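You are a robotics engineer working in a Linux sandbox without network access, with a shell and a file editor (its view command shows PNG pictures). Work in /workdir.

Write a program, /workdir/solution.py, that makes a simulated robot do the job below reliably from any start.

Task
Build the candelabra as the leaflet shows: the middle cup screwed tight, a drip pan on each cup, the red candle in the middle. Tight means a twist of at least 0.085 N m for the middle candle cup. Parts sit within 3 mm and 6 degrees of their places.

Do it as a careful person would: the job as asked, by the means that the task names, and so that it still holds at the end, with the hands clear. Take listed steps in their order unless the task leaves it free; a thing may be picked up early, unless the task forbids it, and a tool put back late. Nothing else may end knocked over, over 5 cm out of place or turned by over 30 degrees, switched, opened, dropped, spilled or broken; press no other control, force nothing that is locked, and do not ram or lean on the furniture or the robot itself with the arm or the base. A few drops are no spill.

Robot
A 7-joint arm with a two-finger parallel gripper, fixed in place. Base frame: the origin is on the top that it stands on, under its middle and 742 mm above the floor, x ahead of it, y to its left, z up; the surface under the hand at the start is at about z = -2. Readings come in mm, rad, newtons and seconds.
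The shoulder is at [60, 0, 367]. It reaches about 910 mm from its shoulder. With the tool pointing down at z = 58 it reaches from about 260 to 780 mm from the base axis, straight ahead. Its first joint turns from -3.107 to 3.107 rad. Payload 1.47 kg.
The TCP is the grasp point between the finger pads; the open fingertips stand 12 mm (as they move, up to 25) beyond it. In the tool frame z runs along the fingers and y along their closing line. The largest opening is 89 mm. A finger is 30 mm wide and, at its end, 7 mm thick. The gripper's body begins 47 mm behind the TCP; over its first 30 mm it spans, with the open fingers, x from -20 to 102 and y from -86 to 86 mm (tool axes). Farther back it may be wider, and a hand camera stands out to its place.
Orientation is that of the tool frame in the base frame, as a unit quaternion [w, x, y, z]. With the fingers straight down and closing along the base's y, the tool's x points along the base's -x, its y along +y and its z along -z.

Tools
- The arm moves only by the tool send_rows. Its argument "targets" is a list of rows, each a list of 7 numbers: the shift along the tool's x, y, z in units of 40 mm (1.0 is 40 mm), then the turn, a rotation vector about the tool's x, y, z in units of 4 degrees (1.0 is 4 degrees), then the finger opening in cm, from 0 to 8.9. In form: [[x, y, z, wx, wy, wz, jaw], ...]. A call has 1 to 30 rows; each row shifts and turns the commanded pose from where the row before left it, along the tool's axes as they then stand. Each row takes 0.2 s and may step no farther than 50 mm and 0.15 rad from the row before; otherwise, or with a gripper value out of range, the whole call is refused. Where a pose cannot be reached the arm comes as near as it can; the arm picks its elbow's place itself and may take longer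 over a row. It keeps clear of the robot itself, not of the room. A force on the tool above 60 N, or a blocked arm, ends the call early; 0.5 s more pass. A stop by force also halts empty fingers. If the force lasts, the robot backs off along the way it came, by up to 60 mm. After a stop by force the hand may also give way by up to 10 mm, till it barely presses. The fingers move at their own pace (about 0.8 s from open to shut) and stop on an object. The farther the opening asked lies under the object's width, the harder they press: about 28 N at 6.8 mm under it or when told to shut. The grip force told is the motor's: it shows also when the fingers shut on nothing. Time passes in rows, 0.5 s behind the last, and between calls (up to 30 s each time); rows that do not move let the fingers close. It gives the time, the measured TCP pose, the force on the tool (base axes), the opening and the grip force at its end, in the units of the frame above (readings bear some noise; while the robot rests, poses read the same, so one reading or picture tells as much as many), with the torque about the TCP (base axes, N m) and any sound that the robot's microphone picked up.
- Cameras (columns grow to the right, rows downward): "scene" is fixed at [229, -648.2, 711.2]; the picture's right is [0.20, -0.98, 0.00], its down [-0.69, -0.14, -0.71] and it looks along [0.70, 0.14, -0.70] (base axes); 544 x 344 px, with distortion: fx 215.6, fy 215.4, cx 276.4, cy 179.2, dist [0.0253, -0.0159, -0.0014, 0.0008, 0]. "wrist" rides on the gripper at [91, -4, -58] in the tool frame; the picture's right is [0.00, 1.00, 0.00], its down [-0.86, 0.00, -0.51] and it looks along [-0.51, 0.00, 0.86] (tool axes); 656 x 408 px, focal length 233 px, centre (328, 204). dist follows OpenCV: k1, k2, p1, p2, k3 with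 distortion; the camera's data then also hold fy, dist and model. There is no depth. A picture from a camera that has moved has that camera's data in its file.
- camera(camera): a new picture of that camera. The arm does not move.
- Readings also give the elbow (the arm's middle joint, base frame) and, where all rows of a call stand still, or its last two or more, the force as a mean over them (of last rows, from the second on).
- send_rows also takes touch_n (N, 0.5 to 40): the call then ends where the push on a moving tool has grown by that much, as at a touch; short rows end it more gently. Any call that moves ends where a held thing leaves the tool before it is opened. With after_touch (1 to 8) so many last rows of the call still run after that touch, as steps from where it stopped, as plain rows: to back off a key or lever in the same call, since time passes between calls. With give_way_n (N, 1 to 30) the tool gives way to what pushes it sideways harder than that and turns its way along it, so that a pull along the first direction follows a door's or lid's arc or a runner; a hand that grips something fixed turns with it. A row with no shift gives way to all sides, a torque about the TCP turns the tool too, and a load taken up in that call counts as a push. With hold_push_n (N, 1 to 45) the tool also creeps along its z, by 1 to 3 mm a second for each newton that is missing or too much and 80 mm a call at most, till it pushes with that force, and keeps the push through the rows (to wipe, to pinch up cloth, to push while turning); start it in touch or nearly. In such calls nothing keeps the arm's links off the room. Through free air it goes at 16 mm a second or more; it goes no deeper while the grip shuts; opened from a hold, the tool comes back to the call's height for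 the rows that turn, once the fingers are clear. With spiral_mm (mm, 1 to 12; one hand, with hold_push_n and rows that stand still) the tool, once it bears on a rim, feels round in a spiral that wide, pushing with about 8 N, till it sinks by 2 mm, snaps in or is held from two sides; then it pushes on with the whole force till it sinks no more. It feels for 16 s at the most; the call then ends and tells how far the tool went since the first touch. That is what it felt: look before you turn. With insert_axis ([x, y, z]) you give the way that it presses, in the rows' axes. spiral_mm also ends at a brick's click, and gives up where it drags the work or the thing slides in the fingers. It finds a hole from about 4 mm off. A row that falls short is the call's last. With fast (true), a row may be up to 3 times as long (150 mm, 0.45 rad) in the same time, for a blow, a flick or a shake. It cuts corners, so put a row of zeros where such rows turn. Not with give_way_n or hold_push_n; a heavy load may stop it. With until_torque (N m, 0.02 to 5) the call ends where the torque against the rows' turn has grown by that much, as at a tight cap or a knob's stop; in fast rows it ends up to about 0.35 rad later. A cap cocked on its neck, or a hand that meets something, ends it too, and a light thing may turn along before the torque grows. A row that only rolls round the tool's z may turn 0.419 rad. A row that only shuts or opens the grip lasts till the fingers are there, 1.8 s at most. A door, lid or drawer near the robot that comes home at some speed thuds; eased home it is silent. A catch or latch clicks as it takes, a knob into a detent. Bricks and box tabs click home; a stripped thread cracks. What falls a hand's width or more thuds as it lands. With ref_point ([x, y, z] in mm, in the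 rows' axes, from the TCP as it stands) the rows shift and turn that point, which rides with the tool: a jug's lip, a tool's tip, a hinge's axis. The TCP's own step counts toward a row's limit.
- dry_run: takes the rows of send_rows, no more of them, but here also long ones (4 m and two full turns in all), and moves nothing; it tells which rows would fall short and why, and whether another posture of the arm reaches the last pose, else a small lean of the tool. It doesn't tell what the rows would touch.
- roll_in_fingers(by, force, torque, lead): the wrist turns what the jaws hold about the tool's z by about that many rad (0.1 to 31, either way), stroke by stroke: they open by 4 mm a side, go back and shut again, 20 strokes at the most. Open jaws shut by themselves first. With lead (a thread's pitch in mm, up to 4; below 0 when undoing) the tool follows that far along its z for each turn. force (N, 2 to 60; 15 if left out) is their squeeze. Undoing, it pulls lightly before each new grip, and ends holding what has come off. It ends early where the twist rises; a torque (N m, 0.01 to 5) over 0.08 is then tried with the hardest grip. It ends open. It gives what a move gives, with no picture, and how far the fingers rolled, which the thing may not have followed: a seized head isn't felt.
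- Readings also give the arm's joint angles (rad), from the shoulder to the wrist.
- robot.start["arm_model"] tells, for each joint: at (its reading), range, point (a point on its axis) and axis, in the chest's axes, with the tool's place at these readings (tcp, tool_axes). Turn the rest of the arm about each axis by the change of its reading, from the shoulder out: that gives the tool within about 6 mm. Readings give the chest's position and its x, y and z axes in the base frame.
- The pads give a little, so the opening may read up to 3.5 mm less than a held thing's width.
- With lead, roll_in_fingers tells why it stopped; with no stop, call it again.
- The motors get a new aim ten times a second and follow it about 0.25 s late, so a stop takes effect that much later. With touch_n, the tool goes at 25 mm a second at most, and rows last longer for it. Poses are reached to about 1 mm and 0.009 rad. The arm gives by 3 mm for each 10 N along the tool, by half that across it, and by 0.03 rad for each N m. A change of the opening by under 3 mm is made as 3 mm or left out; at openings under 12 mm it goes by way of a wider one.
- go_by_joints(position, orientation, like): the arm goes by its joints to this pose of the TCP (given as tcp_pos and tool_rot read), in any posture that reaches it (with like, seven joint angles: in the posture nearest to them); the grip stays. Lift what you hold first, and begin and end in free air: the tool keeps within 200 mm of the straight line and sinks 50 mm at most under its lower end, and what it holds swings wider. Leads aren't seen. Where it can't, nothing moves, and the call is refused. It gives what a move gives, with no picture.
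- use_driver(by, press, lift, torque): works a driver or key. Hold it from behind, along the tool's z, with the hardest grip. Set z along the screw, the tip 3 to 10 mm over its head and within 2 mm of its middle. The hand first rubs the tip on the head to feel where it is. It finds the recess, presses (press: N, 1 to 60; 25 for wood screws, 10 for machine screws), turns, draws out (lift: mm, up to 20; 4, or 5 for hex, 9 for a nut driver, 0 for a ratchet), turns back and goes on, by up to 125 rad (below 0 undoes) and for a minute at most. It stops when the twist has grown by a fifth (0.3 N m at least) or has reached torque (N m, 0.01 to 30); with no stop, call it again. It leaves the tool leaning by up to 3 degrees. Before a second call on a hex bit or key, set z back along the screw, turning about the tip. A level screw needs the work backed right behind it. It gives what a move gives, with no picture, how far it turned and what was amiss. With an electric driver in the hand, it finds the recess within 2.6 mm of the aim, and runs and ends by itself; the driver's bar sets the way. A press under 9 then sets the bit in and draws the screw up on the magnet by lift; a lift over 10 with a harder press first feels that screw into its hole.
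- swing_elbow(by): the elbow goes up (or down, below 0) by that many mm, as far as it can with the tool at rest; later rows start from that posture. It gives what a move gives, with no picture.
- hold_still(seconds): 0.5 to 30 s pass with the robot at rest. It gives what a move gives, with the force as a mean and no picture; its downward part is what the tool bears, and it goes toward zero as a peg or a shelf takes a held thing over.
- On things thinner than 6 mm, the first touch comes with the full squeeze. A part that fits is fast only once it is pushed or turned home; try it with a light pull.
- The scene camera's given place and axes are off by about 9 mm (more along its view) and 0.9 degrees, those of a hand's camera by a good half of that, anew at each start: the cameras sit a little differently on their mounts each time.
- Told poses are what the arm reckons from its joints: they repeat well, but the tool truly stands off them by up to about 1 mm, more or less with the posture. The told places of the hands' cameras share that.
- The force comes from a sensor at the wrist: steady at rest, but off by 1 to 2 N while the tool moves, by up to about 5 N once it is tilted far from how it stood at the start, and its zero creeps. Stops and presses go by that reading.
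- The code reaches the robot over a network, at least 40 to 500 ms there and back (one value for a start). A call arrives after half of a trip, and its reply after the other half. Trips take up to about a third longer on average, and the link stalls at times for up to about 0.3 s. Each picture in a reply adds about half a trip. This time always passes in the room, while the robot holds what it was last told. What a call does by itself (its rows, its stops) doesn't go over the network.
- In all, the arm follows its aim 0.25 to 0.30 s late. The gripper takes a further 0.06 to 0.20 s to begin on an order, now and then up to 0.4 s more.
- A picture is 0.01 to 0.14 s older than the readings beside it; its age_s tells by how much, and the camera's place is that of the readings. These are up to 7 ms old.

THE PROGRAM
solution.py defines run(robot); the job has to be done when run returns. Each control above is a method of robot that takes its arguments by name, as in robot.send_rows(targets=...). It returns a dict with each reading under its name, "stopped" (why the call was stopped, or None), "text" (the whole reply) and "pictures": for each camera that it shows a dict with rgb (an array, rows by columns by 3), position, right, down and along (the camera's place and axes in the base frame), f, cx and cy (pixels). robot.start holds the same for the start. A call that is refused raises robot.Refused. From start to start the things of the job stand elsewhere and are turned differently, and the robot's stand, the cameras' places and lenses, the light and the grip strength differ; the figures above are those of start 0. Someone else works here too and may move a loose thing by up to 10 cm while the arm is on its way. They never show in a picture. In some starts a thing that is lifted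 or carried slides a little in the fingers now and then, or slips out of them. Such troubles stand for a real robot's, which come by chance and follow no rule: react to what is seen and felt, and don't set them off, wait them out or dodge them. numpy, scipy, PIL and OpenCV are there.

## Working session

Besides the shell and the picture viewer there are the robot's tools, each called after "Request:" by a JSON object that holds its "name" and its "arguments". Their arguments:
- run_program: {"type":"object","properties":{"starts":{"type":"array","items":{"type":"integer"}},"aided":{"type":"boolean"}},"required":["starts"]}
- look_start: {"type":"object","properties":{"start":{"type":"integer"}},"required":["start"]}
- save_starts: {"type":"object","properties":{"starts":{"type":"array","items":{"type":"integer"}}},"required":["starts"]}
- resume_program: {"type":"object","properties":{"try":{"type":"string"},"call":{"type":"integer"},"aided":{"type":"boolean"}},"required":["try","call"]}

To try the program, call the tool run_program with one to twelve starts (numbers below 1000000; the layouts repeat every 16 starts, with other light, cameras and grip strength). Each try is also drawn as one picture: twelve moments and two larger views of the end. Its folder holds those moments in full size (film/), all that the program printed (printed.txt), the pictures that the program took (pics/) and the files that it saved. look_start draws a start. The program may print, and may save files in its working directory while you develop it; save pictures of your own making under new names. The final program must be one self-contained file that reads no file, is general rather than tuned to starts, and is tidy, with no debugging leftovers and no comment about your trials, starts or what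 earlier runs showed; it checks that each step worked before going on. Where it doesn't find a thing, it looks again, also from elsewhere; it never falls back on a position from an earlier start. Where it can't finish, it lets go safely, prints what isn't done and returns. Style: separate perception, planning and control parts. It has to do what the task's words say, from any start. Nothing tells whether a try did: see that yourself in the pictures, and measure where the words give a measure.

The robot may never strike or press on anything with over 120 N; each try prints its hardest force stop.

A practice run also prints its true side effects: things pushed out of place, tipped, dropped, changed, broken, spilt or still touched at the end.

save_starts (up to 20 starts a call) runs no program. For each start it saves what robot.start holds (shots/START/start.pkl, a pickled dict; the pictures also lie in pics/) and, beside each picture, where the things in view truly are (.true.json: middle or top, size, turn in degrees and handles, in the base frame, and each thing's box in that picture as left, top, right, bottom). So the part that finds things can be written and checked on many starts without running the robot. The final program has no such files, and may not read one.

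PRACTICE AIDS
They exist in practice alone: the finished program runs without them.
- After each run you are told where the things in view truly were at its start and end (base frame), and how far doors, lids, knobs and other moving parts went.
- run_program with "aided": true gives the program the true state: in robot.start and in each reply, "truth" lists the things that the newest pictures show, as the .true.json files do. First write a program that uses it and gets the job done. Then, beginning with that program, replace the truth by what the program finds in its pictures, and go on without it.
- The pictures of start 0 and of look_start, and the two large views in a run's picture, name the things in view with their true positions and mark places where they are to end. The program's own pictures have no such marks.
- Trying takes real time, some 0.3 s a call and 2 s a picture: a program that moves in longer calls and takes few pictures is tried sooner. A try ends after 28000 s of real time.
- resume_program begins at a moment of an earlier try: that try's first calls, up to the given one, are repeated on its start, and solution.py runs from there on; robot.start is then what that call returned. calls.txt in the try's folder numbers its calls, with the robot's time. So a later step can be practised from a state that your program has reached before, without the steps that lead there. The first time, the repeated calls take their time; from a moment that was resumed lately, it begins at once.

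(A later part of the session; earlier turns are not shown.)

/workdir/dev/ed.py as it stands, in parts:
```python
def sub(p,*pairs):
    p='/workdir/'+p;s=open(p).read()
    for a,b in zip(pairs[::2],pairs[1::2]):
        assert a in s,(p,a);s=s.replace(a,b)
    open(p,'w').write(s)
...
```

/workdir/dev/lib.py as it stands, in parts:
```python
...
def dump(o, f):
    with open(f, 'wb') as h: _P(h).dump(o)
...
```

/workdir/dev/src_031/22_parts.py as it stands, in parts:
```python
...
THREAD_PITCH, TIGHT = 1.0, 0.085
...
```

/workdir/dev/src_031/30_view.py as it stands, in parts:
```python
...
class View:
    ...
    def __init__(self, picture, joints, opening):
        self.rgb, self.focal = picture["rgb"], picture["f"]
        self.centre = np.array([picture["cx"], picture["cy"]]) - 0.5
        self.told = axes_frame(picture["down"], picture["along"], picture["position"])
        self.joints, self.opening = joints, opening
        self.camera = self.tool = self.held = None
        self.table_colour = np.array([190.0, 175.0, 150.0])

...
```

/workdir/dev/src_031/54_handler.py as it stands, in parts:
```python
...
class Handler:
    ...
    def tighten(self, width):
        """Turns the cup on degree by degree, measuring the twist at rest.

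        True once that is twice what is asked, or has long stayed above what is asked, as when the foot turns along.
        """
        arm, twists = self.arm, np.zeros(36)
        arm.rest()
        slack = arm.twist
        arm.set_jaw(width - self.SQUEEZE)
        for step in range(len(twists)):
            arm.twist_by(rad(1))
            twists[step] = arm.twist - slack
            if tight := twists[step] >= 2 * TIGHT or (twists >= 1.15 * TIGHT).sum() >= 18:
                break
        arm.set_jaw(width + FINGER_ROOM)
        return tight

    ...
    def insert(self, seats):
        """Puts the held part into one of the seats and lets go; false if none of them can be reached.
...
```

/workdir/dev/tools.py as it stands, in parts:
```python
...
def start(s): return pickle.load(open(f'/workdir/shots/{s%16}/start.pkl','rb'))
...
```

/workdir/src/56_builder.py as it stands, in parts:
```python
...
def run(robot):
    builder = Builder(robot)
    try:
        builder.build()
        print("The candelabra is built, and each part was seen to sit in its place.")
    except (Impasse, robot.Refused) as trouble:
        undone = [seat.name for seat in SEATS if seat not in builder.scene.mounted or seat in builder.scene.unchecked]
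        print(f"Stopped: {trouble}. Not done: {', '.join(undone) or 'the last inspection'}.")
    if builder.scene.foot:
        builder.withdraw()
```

```bash
cd /workdir && cat src/34_search.py
```

```text
class Volume:
    """The colours on which the views agree, at the points of a grid over the table."""

    def __init__(self, views, centre, half, heights, cell, screens=(), picture=lambda view: view.colours):
        across = np.arange(-half, half + 1, cell)
        self.cell = cell
        self.points = grid(centre[0] + across, centre[1] + across, heights).reshape(len(across), len(across), -1, 3)
        flat = self.points.reshape(-1, 3)
        moments = np.zeros((3, len(flat), picture(views[0]).shape[2]), np.float32)
        count = np.zeros(len(flat))
        for view in views:
            pixels = view.project(flat)
            seen = np.flatnonzero(sample(view.uncovered(screens), pixels))
            values = sample(picture(view), pixels[seen])
            weight = (400 / np.maximum(norm(flat[seen] - view.eye, axis=1, keepdims=True), 300)) ** 3
            count[seen] += 1
            for power in range(3):
                moments[power, seen] += weight * values ** power
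        mean, mean_square = moments[1:] / (moments[0] + 1e-6) * (count >= 2)[:, None]
        shape = self.points.shape[:3] + (-1,)
        self.mean = mean.reshape(shape)
        self.agreed = np.maximum(mean - 0.7 * np.sqrt(np.maximum(mean_square - mean ** 2, 0)), 0).reshape(shape)

    def blobs(self, values, inner, outer):
        """How much the values stand out from those round them, at these two sizes."""
        near, far = (ndimage.gaussian_filter(values, (s / self.cell, s / self.cell, 0), mode="nearest")
                     for s in (inner, outer))
        return near - far

    def peaks(self, values, least, apart):
        """The points where the values peak, the highest first."""
        top, level = values.max(2), values.argmax(2)
        rows, columns = np.nonzero((top > least) & (top == ndimage.maximum_filter(top, int(2 * apart / self.cell) | 1)))
        order = np.argsort(-top[rows, columns])
        return self.points[rows, columns, level[rows, columns]][order]


def best_views(views, point, count, screens=()):
    """Near views that show the point from different sides."""
    usable = [v for v in views if v.frames(v.project(point), 12) and not v.hidden(point[None], [*screens, *v.hand], -3)[0]]
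    chosen = []

    def merit(view):
        novelty = min([0.6] + [angle_between(view.eye - point, other.eye - point) for other in chosen])
        return np.sqrt(novelty + 0.02) / norm(view.eye - point)

    while usable and len(chosen) < count:
        chosen.append(max(usable, key=merit))
        usable.remove(chosen[-1])
    return chosen


def likeliest(bodies, views, others, least):
    """The body with the most evidence in the views, if they bear out enough of it."""
    judged = [(Agreement(body, views, others), body) for body in bodies]
    judged = [(agreement.evidence, body) for agreement, body in judged if agreement.share > least]
    return max(judged, key=lambda pair: pair[0])[1] if judged else None


def leaflet_faces(pose, across, views):
    """Each view's picture of a leaflet's face at this pose, and where the view shows that face."""
    points = apply(pose, across[:, None, None] * Y + np.arange(25, 240, 2.5)[:, None] * (Z - LEAFLET_LEAN * X))
    for view in views:
        pixels = view.project(points)
        seen = (dot(unit(view.eye - points), pose[:3, 0] + LEAFLET_LEAN * Z) > 0.25) & (sample(view.clear, pixels) > 0)
        if seen.any():
            yield np.log(sample(view.image, pixels)[..., 2] + 20), seen


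def print_agreement(pose, views):
    """From 0 to 1: how well the views agree on the print of a leaflet at this pose."""
    total = energy = count = 0
    for light, seen in leaflet_faces(pose, np.arange(-200, 201, 2.5), views):
        detail = seen * np.tanh(20 * (cv2.GaussianBlur(light, (0, 0), 1) - cv2.GaussianBlur(light, (0, 0), 3)))
        total, energy, count = total + detail, energy + detail ** 2, count + seen
    return np.sum(total ** 2 - energy) / (np.sum((count - 1) * energy) + 500)


def leaflet_between_sides(pose, views):
    """The leaflet in this plane, sized and centred by its two side edges."""
    across = np.arange(-450, 451, 2.5)
    steps, count = 0, 50
    for light, seen in leaflet_faces(pose, across, views):
        steps = steps + abs((seen * np.tanh(30 * np.gradient(light, axis=0))).sum(1))
        count = count + seen.sum(1)
    sides = ndimage.gaussian_filter1d(steps / count, 1)
    widths = across - across[:, None]
    merit = np.where(abs(widths / LEAFLET_WIDTH - 1.05) < 0.15, sides + sides[:, None] + 0.001 * widths, 0)
    left, right = np.unravel_index(merit.argmax(), merit.shape)
    return Body(LEAFLET, pose @ shift((across[left] + across[right]) / 2 * Y), (widths[left, right] + 12) / LEAFLET_WIDTH)


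def find_leaflets(points, views):
    """The leaflets, as sloping planes among the features that stand above the table."""
    points = points[(points[:, 2] > 30) & (points[:, 2] < LEAFLET_TOP) & (norm(points, axis=1) < 1200)]
    points = points[np.unique((points // 6).astype(int), axis=0, return_index=True)[1]]
    yaws = rad(np.arange(0, 360, 0.5))
    leaflets = []
    while len(points) > 8:
        offsets = (heading(yaws) + LEAFLET_LEAN * Z) @ points.T
        votes = np.array([np.bincount((row + 1500.5).astype(int), minlength=3000) for row in offsets], np.float32)
        best, cell = np.unravel_index(cv2.GaussianBlur(votes, (13, 1), 2).argmax(), votes.shape)
        on_plane = abs(offsets[best] - cell + 1500) < 5
        if on_plane.sum() < 8:
            break
        along = np.median(dot(points[on_plane], heading(yaws[best] + np.pi / 2)))
        pose = turn(yaws[best] * Z) @ shift([cell - 1500, along, 0])
        points = points[~on_plane]
        if print_agreement(pose, views) > 0.33:
            for nudge in (turn(0.02 * Z), shift(2 * X), turn(0.01 * Z), shift(X), turn(0.005 * Z)):
                pose = max((pose, pose @ nudge, pose @ inverse(nudge)), key=lambda p: print_agreement(p, views))
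            if print_agreement(pose, views) > 0.5:
                leaflets.append(leaflet_between_sides(pose, views))
                points = points[leaflets[-1].distance(points) > 25]
    return leaflets


def dark_discs(views, centre, half, height, screens):
    """Places on the table that are dark over about the foot's width, and not beyond."""
    volume = Volume(views, centre, half, [height + FOOT_RIM], 5, screens)
    radius = 5 * norm(grid(*[np.arange(-17, 18)] * 2), axis=1).reshape(35, 35)
    inner, ring = radius < 55, (radius > 70) & (radius < 85)
    response = cv2.filter2D(volume.mean[:, :, 0, DARK], -1, inner / inner.sum() - ring / ring.sum())
    return volume.peaks(response[..., None], 0.3, 50)[:4] - FOOT_RIM * Z


def find_foot(views, screens):
    """The foot, and with it the table's height and the kit's scale."""
    for spot in dark_discs(views, (400, 0), 750, 0, screens):
        near = best_views(views, spot + 60 * Z, 6, screens)
        foot = fit(Body(FOOT, shift(spot)), near, leeway(15, 0, 0.1), screens, (10, 6, 4, 2, 1.5))
        if len(near) > 1 and abs(foot.position[2]) < 25 and 0.8 < foot.scale < 1.3:
            if Agreement(foot, near, screens).share > 0.55:
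                return foot
    return None


def refine_foot(foot, views, others):
    """The foot with the turn of its square stem, from close views."""
    foot = fit(foot, views, leeway(3, 0, 0.02), others)
    stem = Shape("stem", FOOT.solids[1:])
    tries = [fit(Body(stem, foot.pose @ turn(rad(yaw) * Z), foot.scale), views, leeway((0.3, 0.3, 0), (0, 0, 20)),
                 others, (3, 2, 1.5, 1.5)) for yaw in range(0, 90, 15)]
    stem = max(tries, key=lambda body: Agreement(body, views, others, 0.5).share)
    return fit(foot.at(stem.pose), views, leeway(1, (0, 0, 2), 0.01), others, (1.5, 1.5))


def table_colour_round(foot, views):
    ring = foot.point(90 * heading(np.linspace(0, 2 * np.pi, 60)))
    return np.median(np.vstack([sample(view.image, view.project(ring))[sample(view.clear, view.project(ring)) > 0]
                                for view in views]), 0)


def find_rack(views, foot, screens):
    """The wooden rack, by its row of dark holes."""
    holes = foot.scale * RACK_HOLES
    volume = Volume(views, foot.position, 400, [foot.position[2] + holes[0, 2]], 2.5, screens, lambda v: v.image)
    pits = np.clip(volume.blobs(-np.log(volume.mean[..., 0] + 20), 2.5, 5)[..., 0], -0.1, 0.1).astype(np.float32)
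    yaws = rad(np.arange(0, 180, 2))
    rows = np.zeros(pits.shape + (len(yaws),), np.float32)
    for (index, yaw), place in itertools.product(enumerate(yaws), range(-3, 4)):
        step = np.round(place * holes[2, 1] * heading(yaw + np.pi / 2)[:2] / volume.cell).astype(int)
        moved = np.roll(pits, step, (0, 1))
        rows[..., index] += moved if place % 2 else -abs(moved)
    racks = []
    for spot in volume.peaks(rows.max(2, keepdims=True), 0.1, 15)[:5]:
        row, column, _ = np.round((spot - volume.points[0, 0, 0]) / volume.cell).astype(int)
        for yaw in yaws[rows[row, column].argmax()] + np.array([0, np.pi]):
            rack = Body(RACK, shift([*spot[:2], foot.position[2]]) @ turn(yaw * Z), foot.scale)
            racks.append(fit(rack, best_views(views, spot, 4, screens), leeway((5, 5, 0), (0, 0, 3)), screens, (3, 1.5)))
    return likeliest(racks, views, screens, 0.3)


class Identifier:
    """Works out which part, lying how, makes a coloured spot."""

    def __init__(self, views, foot, screens):
        self.views, self.screens = views, screens
        self.table, self.scale = foot.position[2], foot.scale
        self.masks = {view: view.uncovered([foot, *screens]) for view in views}
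        self.random = np.random.default_rng(0)

    def colour_scores(self, shape, poses, views):
        """For each pose: how well the pictures' colours suit the shape there, and it keeps above the table."""
        scores, lowest = [], np.inf
        for solid in (s for s in shape.solids if s.colour is not None):
            points = solid.surface(4.0)
            points = points[np.linspace(0, len(points) - 1, 41).astype(int)]
            points = apply_each(poses, self.scale * apply(solid.pose, points))
            lowest = np.minimum(lowest, points[..., 2].min(1))
            for view in views:
                pixels = view.project(points)
                scores.append(np.where(sample(self.masks[view], pixels), view.colour_at(pixels, solid.colour), 0.4).mean(1))
        return np.mean(scores, 0) - 0.02 * np.maximum(self.table - 2 - lowest, 0)

    def climb(self, shape, poses, spot, views, freedom):
        """The best of the poses after some random improvement, and its score."""
        poses = poses[np.argsort(-self.colour_scores(shape, poses, views))[:6]]
        for size in (1, 1, 0.5, 0.5):
            steps = self.random.normal(size=(2, 20 * len(poses), 3)) * size
            steps[:, :len(poses)] = 0
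            moves = shift(spot + steps[0] * [3, 3, 3 * freedom]) @ turn(0.1 * steps[1] * [freedom, freedom, 1])
            tries = moves @ shift(-spot) @ np.tile(poses, (20, 1, 1))
            scores = self.colour_scores(shape, tries, views).reshape(20, -1)
            poses = tries.reshape(20, -1, 4, 4)[scores.argmax(0), np.arange(len(poses))]
        return poses[scores.max(0).argmax()], scores.max()

    def guesses(self, shape, spot, views, unusual):
        """Bodies to start fitting from: in the shape's rests, or else in any pose at all."""
        first = shape.solids[0]
        anchor = shift(-self.scale * apply(first.pose, (first.low + first.high) / 2))
        if unusual:
            rotations = Rotation.random(2500 if shape is ARM else 200, random_state=self.random)
            families = np.split(shift(spot) @ frame(rotations.as_matrix()) @ anchor, 2)
        else:
            families = []
            for rest in shape.rests:
                lift = self.table - Body(shape, rest @ anchor, self.scale).surface[:, 2].min()
                if abs(lift + 8 - spot[2]) < 20 + shape.height / 2:
                    yaws = turn(np.outer(rad(np.arange(0, 360, 1.5)), Z))
                    offsets = self.random.uniform(-1, 1, (len(yaws), 3)) * [1, 1, 0] * max(2 * first.high[0] - 24, 4)
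                    families.append(shift([*spot[:2], lift] + offsets) @ yaws @ rest @ anchor)
        for family in families:
            pose, score = self.climb(shape, family, spot, views, float(unusual))
            body = Body(shape, pose, self.scale)
            yield score, body
            if shape is not ARM and (unusual or abs(body.axis[2]) < 0.9):
                yield score, body.at(turned_about(pose, np.pi * (pose[:3, 0] if unusual else Z), body.middle))

    def supported(self, body, others):
        lowest = body.surface[:, 2].min() - self.table
        return lowest > -5 and min([lowest - 3] + [other.distance(body.surface).min() for other in others]) < 5

    def identify(self, spot, shapes, others):
        views = best_views(self.views, spot, 4, self.screens)
        if len(views) < 2:
            return None
        others = [*self.screens, *(b for b in others if norm(b.middle - spot) < b.radius + 120)]
        least = 0.55 if shapes[0] in CANDLES else 0.65
        judged = []
        for unusual, enough in ((False, least + 0.12), (True, least)):
            guesses = [guess for shape in shapes for guess in self.guesses(shape, spot, views[:3], unusual)]
            bar = max([0.3] + [0.6 * score for score, _ in guesses])
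            for body in (body for score, body in guesses if score > bar):
                around = list(others)
                if body.shape in CANDLES and body.axis[2] > 0.97:
                    around.append(Body(SLEEVE, shift([*body.position[:2], self.table]), self.scale))
                prior = leeway(5, 10) if unusual or body.shape is ARM else leeway((5, 5, 3), (2, 2, 15))
                for reaches in ((5, 3.5), (2.5, 1.5)):
                    body = fit(turned_to_sockets(body, views) if body.shape is HUB else body, views, prior, around, reaches)
                agreement = Agreement(body, views, around)
                if agreement.share > least and self.supported(body, around):
                    judged.append(((agreement.share - least + 0.05 * (1 - unusual)) * agreement.seen, agreement.share, body))
            _, share, body = max(judged, key=lambda entry: entry[0], default=(0, 0, None))
            if share > enough:
                return body
        return None


def turned_to_sockets(hub, views):
    """The hub turned about its axis so that its sockets lie on the dark spots of its top."""
    poses = hub.pose @ turn(np.outer(rad(np.arange(-45, 45, 2)), Z))
    sockets = apply_each(poses, hub.scale * np.vstack([apply(s, grid([-2, 2], [-2, 2], [0])) for s in SOCKETS]))
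    light = sum(np.log(sample(view.image, view.project(sockets))[..., 0] + 10).mean(1) for view in views)
    return hub.at(poses[light.argmin()])


def coloured_spots(views, centre, half, foot, screens):
    """Places where something of a part's size and colour is, each with the parts that it could be."""
    volume = Volume(views, centre, half, foot.position[2] + np.arange(8, 110, 8), 5, screens)
    for colour, shapes in ((GREEN, [GREEN_CANDLE]), (RED, [RED_CANDLE]), (WARM, [HUB, COLUMN, COLLAR, PAN, CUP, ARM])):
        for spot in volume.peaks(volume.blobs(volume.agreed[..., colour], 10, 25), 0.09, 20)[:30]:
            yield spot, shapes


def find_block(candles, views, foot, screens):
    """The block in which these upright candles stand."""
    blocks = []
    feet = np.array([[*candle.middle[:2], foot.position[2]] for candle in candles])
    for a, b in itertools.combinations(feet, 2):
        for hole in BLOCK_HOLES:
            block = Body(BLOCK, shift(a) @ turn(yaw_of(b - a) * Z) @ shift(-foot.scale * hole[0] * X), foot.scale)
            filled = (cKDTree(block.point(BLOCK_HOLES)).query(feet)[0] < 9).sum()
            blocks.append((filled + norm(b - a) / 1000, block))
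    most = max([2] + [filled for filled, _ in blocks])
    return likeliest([block for filled, block in blocks if filled == most], views, [*screens, *candles], 0)


def enclosure(points):
    """An upright prism round a cloud of points."""
    points = (points[:, None] + grid(*[(-6, 6)] * 3)).reshape(-1, 3)
    outline = cv2.convexHull(points[:, :2].astype(np.float32))[:, 0]
    return Body(Shape("clutter", [Prism(outline, 2 * points[:, 2].max(), None, turn(-np.pi / 2 * X))]))


def find_clutter(views, foot, screens, known):
    """The strongly coloured things that are no parts of the kit."""
    volume = Volume(views, foot.position, 650, foot.position[2] + np.arange(10, 101, 10), 10, screens)
    solid = volume.agreed[..., WARM:].max(-1) > 0.55
    points = volume.points[solid]
    solid[solid] = cKDTree(np.vstack([body.surface[:, :2] for body in known])).query(points[:, :2])[0] > 15
    labels, count = ndimage.label(solid, np.ones((3, 3, 3)))
    clouds = (volume.points[labels == label + 1] for label in range(count))
    return [enclosure(cloud) for cloud in clouds if len(cloud) > 60]
```

```bash
cd /workdir && cat > src/00_doc.py <<'E'
"""Builds the candelabra in the leaflet's order: column, hub, arms, collar, middle cup, drip pans, candles.

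Perception calibrates the wrist camera, finds the parts by colour and fits models of them to the edges in its pictures.
Planning chooses the grasps, resting places, viewpoints and routes that keep the robot clear of everything else.
Control feels each part into its seat, screws the middle cup tight and checks each step before it goes on.

Lengths are in mm, forces in N and torques in N m; poses are 4 x 4 matrices, in the base frame unless said otherwise.
"""
E
python3 - <<'E'
import sys;sys.path.insert(0,'dev')
from ed import *
sub('src/54_handler.py','True once that is twice what is asked, or has long stayed above what is asked, as when the foot turns along.','True once that is far above what is asked, or has long stayed above it, as when the foot turns along.','twists[step] >= 2 * TIGHT','twists[step] >= 2.5 * TIGHT')
sub('src/56_builder.py','    except (Impasse, robot.Refused) as trouble:','    except Exception as trouble:')
sub('src/30_view.py','self.camera = self.tool = self.held = None','self.camera = self.tool = None')
E
dev/build.sh /tmp/final.py && python3 - <<'E'
import ast,re,collections
s=open('/tmp/final.py').read();t=ast.parse(s)
names=set()
for n in ast.walk(t):
    if isinstance(n,(ast.FunctionDef,ast.ClassDef)): names.add(n.name)
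    elif isinstance(n,ast.Name) and isinstance(n.ctx,ast.Store): names.add(n.id)
    elif isinstance(n,ast.Attribute) and isinstance(n.ctx,ast.Store): names.add(n.attr)
    elif isinstance(n,ast.alias): names.add(n.asname or n.name)
    elif isinstance(n,ast.arg): names.add(n.arg)
used={n.id for n in ast.walk(t) if isinstance(n,ast.Name) and isinstance(n.ctx,ast.Load)}|{n.attr for n in ast.walk(t) if isinstance(n,ast.Attribute) and isinstance(n.ctx,ast.Load)}
print('unused',sorted(names-used))
for f in ast.walk(t):
    if isinstance(f,ast.FunctionDef):
        st={n.id for n in ast.walk(f) if isinstance(n,ast.Name) and isinstance(n.ctx,ast.Store)}|{a.arg for a in f.args.args}
        ld={n.id for n in ast.walk(f) if isinstance(n,ast.Name) and isinstance(n.ctx,ast.Load)}
        if st-ld-{'_','self'}: print(f.name,st-ld-{'_','self'})
L=[len(l) for l in s.split('\n')];print(len(L),max(L),sum(l>120 for l in L),sum(l>130 for l in L))
print(re.findall(r'open\(|truth|pickle|print\(',s))
E
head -14 /tmp/final.py; python3 -c "import black" 2>&1; which black yapf autopep8
```

```text
unused ['_', 'run']
2666 137 51 7
['print(', 'print(', 'print(']
"""Builds the candelabra in the leaflet's order: column, hub, arms, collar, middle cup, drip pans, candles.

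Perception calibrates the wrist camera, finds the parts by colour and fits models of them to the edges in its pictures.
Planning chooses the grasps, resting places, viewpoints and routes that keep the robot clear of everything else.
Control feels each part into its seat, screws the middle cup tight and checks each step before it goes on.

Lengths are in mm, forces in N and torques in N m; poses are 4 x 4 matrices, in the base frame unless said otherwise.
"""
import copy
import itertools
from collections import Counter
from functools import cache, cached_property

import cv2
Traceback (most recent call last):
  File "<string>", line 1, in <module>
    import black
ModuleNotFoundError: No module named 'black'which: no black in (/usr/local/sbin:/usr/local/bin:/usr/sbin:/usr/bin:/sbin:/bin)
which: no yapf in (/usr/local/sbin:/usr/local/bin:/usr/sbin:/usr/bin:/sbin:/bin)
which: no autopep8 in (/usr/local/sbin:/usr/local/bin:/usr/sbin:/usr/bin:/sbin:/bin)
```

```bash
cd /workdir && cp -r src dev/src_prewrap && cat > dev/wrap.py <<'E'
import glob,tokenize,io,ast
for f in sorted(glob.glob('/workdir/src/*.py')):
    s=open(f).read();L=s.split('\n');toks=list(tokenize.generate_tokens(io.StringIO(s).readline))
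    stack=[];cands={}
    for i,t in enumerate(toks):
        if t.type==tokenize.OP and t.string in '([{': stack.append(t)
        elif t.type==tokenize.OP and t.string in ')]}': stack.pop()
        elif stack and len(L[t.start[0]-1])>120:
            col=None
            if t.string==',' and toks[i+1].type!=tokenize.NL: col,pr=t.end[1]+1,1
            elif t.string in('for','if','and','or'): col,pr=t.start[1],0
            if col:
                line=L[t.start[0]-1];ind=stack[-1].end[1]
                if col<=121 and ind+len(line)-col<=120 and stack[-1].start[0]<=t.start[0]:
                    cands.setdefault(t.start[0],[]).append((len(stack),pr,-col if pr else col,col,ind))
    for n in sorted(cands,reverse=True):
        d,pr,_,col,ind=min(cands[n]);line=L[n-1]
        if d==1 and ind<=60: L[n-1:n]=[line[:col].rstrip(),' '*ind+line[col:]]
    out='\n'.join(L);assert ast.dump(ast.parse(out))==ast.dump(ast.parse(s));open(f,'w').write(out)
    for l in L:
        if len(l)>120: print(f[13:15],l)
E
python3 dev/wrap.py; diff -r dev/src_prewrap src | grep '^>' 
```

```text
22 CUP_WALL = np.array([(13.9, -19.3), (13.9, -1.2), (13.38, 0), (11.6, 0), (10.55, -3.4), (10.55, -CUP_DEPTH), (0, -CUP_DEPTH)])
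22     """For each pose of the tool: the middle of the patch in which the pads meet the part (tool frame), and its radius."""
32         """Where the outlines of the open fingers put the TCP, in the camera's frame; they are sought at these offsets."""
34             racks.append(fit(rack, best_views(views, spot, 4, screens), leeway((5, 5, 0), (0, 0, 3)), screens, (3, 1.5)))
34                 scores.append(np.where(sample(self.masks[view], pixels), view.colour_at(pixels, solid.colour), 0.4).mean(1))
34                     judged.append(((agreement.share - least + 0.05 * (1 - unusual)) * agreement.seen, agreement.share, body))
36         tries = [fit(part.at(shift(height * Z) @ part.pose), views, leeway((freedom, freedom, 2), freedom), others, (4, 2, 1.5, 1.5))
38         guesses = [body.at(shift(drop * down + side * np.cross(closing, down)) @ turned_about(body.pose, rad(angle) * closing, pivot))
38         """The best fit among the poses in which the end that is nearest to the camera looks much as it does in this one."""
38         guesses = [body.at(shift(depth * unit(end - view.eye)) @ turned_about(body.pose, rad(angle) * view.tool[:3, 1], end))
38         """Takes up how the part now sits in the fingers; the farther it seems to have slipped, the better that has to fit."""
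38                 if challenge.share > agreement.share + margin and challenge.evidence > agreement.evidence + 100 * margin:
40             square = jacobian @ np.swapaxes(jacobian, 1, 2) + (2e-4 + 0.05 * dot(error, error))[:, None, None] * np.eye(6)
40         return ramp(weakest, 0.3, 0.05) ** 2 + (ramp(room, 0.3, 0) ** 2).sum(1) + abs(joints) @ [0, 0, 1.5, 0, 0.05, 0, 0.05]
42             near, ball = np.nonzero(np.einsum("npi,npi->np", offsets, offsets) < (body.radius + radii + self.AMPLE) ** 2)
42         """A posture with the hand above this level, on the way to which it comes near nothing new; None if there is none."""
42         postures[:, 6] = (wrap(postures[:, 6] - joints[6]) + joints[6]).clip(self.kinematics.low[6], self.kinematics.high[6])
44         poses = place @ turn(np.outer(tilt, Y)) @ DOWN @ shift(np.outer(side, X) + np.outer(depth - finger_reach(self.width), Z))
44         """A round part with its y axis level and, if it stands upright, with its x axis pointing away from the robot."""
44         """The shortest move in this direction that frees the part; None if it would run into something or graze the work."""
44         """The loose parts that mounted parts of this shape would keep the hand from, but for the one that goes in first."""
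44         seats, best = self.scene.open_seats(), self.random.uniform(9.5, 10.5, len(poses)) + 2.5 * angle_between(poses[0, :3, 2], Z)
44             seating = grasps.costs_for(goals)[kinds] + self.putting_costs(grasps.poses[kinds], goals, grasps.openings, space)
44         """The best way to move the part to an open place, from where it will be handy to take; an arm askew if need be."""
44         costs = np.repeat(goals.costs, len(turns)) + self.space().shaft_costs(tools, goals.height * Z, (width, width + FINGER_ROOM))
44         return postures[np.argsort(costs + 0.5 * self.kinematics.strain(postures) + 0.1 * abs(postures - joints).sum(1))]
50         """Turns what is between the fingers along a thread (back, if the lead is negative); an open hand first winds up.
56         part = self.handler.last_put_down if self.handler.last_put_down in parts else parts[self.fetches // 2 % len(parts)]
56         """Takes a step; after a setback, says so and notes where to look again. Returns what the step does, else true."""
>            *bar_grips(67, 18.2, 54, 1.5), *bar_grips(0, 17, 90, 1.5), *round_grips((ARM_REACH, 0, 50), 27.8, 1.2, 1)],
>             folds=1)
>     pads = grid(np.linspace(-14, 14, 11), [0.7 - width / 2, width / 2 - 0.7],
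>                 finger_reach(width) - np.linspace(1.5, 36, 13))
>     usable = [v for v in views
>               if v.frames(v.project(point), 12) and not v.hidden(point[None], [*screens, *v.hand], -3)[0]]
>     return Body(LEAFLET, pose @ shift((across[left] + across[right]) / 2 * Y),
>                 (widths[left, right] + 12) / LEAFLET_WIDTH)
>                     body = fit(turned_to_sockets(body, views)
>                                if body.shape is HUB else body, views, prior, around, reaches)
>         close = [view
>                  for view in views if view.frames(view.project(body.middle), 15) and norm(view.eye - body.middle) < 420]
>         later = [other for other in self.mounted
>                  if seat.shape is PAN and other.shape in CANDLES and other.carrier is seat.carrier]
>             return np.where(self.camera_x > 0,
>                             self.costs + 4 * ramp(self.leverage, 2.5, 4.5) + 2 * ramp(self.camera_x, 15, 0), np.inf)
>         return Goals([self.scene.seat_pose(seat) for seat in seats],
>                      self.scene.foot.scale * seats[0].gates[0] + self.HOVER, seats=seats)
>             batches += [(bounds[kinds[first]], grasps, kinds[first:first + size])
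>                         for first in range(0, len(kinds), size)]
>                 best = Pick(pose, grasps.poses[kinds[kind], taking[kind].argmin()], grasps.grip, manner, goals,
>                             costs[kind])
>         return next(filter(None, (self.best_pick(part, goals, manner, batches, space, skew) for manner in manners)),
>                     None)
>         return [part
>                 for part in self.scene.loose if needed and part is not first and self.room_beside_arms(part) < needed]
>                     taking = space.shaft_costs(poses[better] @ grasps.poses[kinds[kind], copy], self.HOVER * Z,
>                                                grasps.openings)
>         free = Space(self.kinematics, -np.inf,
>                      self.scene.obstacles([part])).tool_gaps(poses, body_balls(part.at(np.eye(4)))) > 12
>         return Goals(poses[free], self.HOVER,
>                      2 * rank + costs[free] + self.SEATING_WEIGHT * self.onward_costs(part, poses[free]))
>             if (best is None
>                 or rank < len(hold.part.shape.stances)) and (goals := self.rest_goals(hold.body(tool), rest, rank)):
>         self.take(reading,
>                   told_tool(reading) @ shift(lag[:3, 3].clip(-0.5, 0.5)) @ turn(rotvec_of(lag).clip(-0.0045, 0.0045)))
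>             reading = self.robot.go_by_joints(position=pose[:3, 3].tolist(), orientation=[w, x, y, z],
>                                               like=posture.tolist())
>             return self.follow(self.kinematics.forward(self.kinematics.between(self.joints, posture)),
>                                touch_n=2 * self.GUARD)
>             if not self.follow(self.kinematics.forward(self.kinematics.between(route[1], goal)[1:]),
>                                touch_n=self.GUARD):
>             before, height = height, self.lower(pose @ wiggle, gates, self.GENTLE
>                                                 if shallow and delicate else self.FIRM)
```

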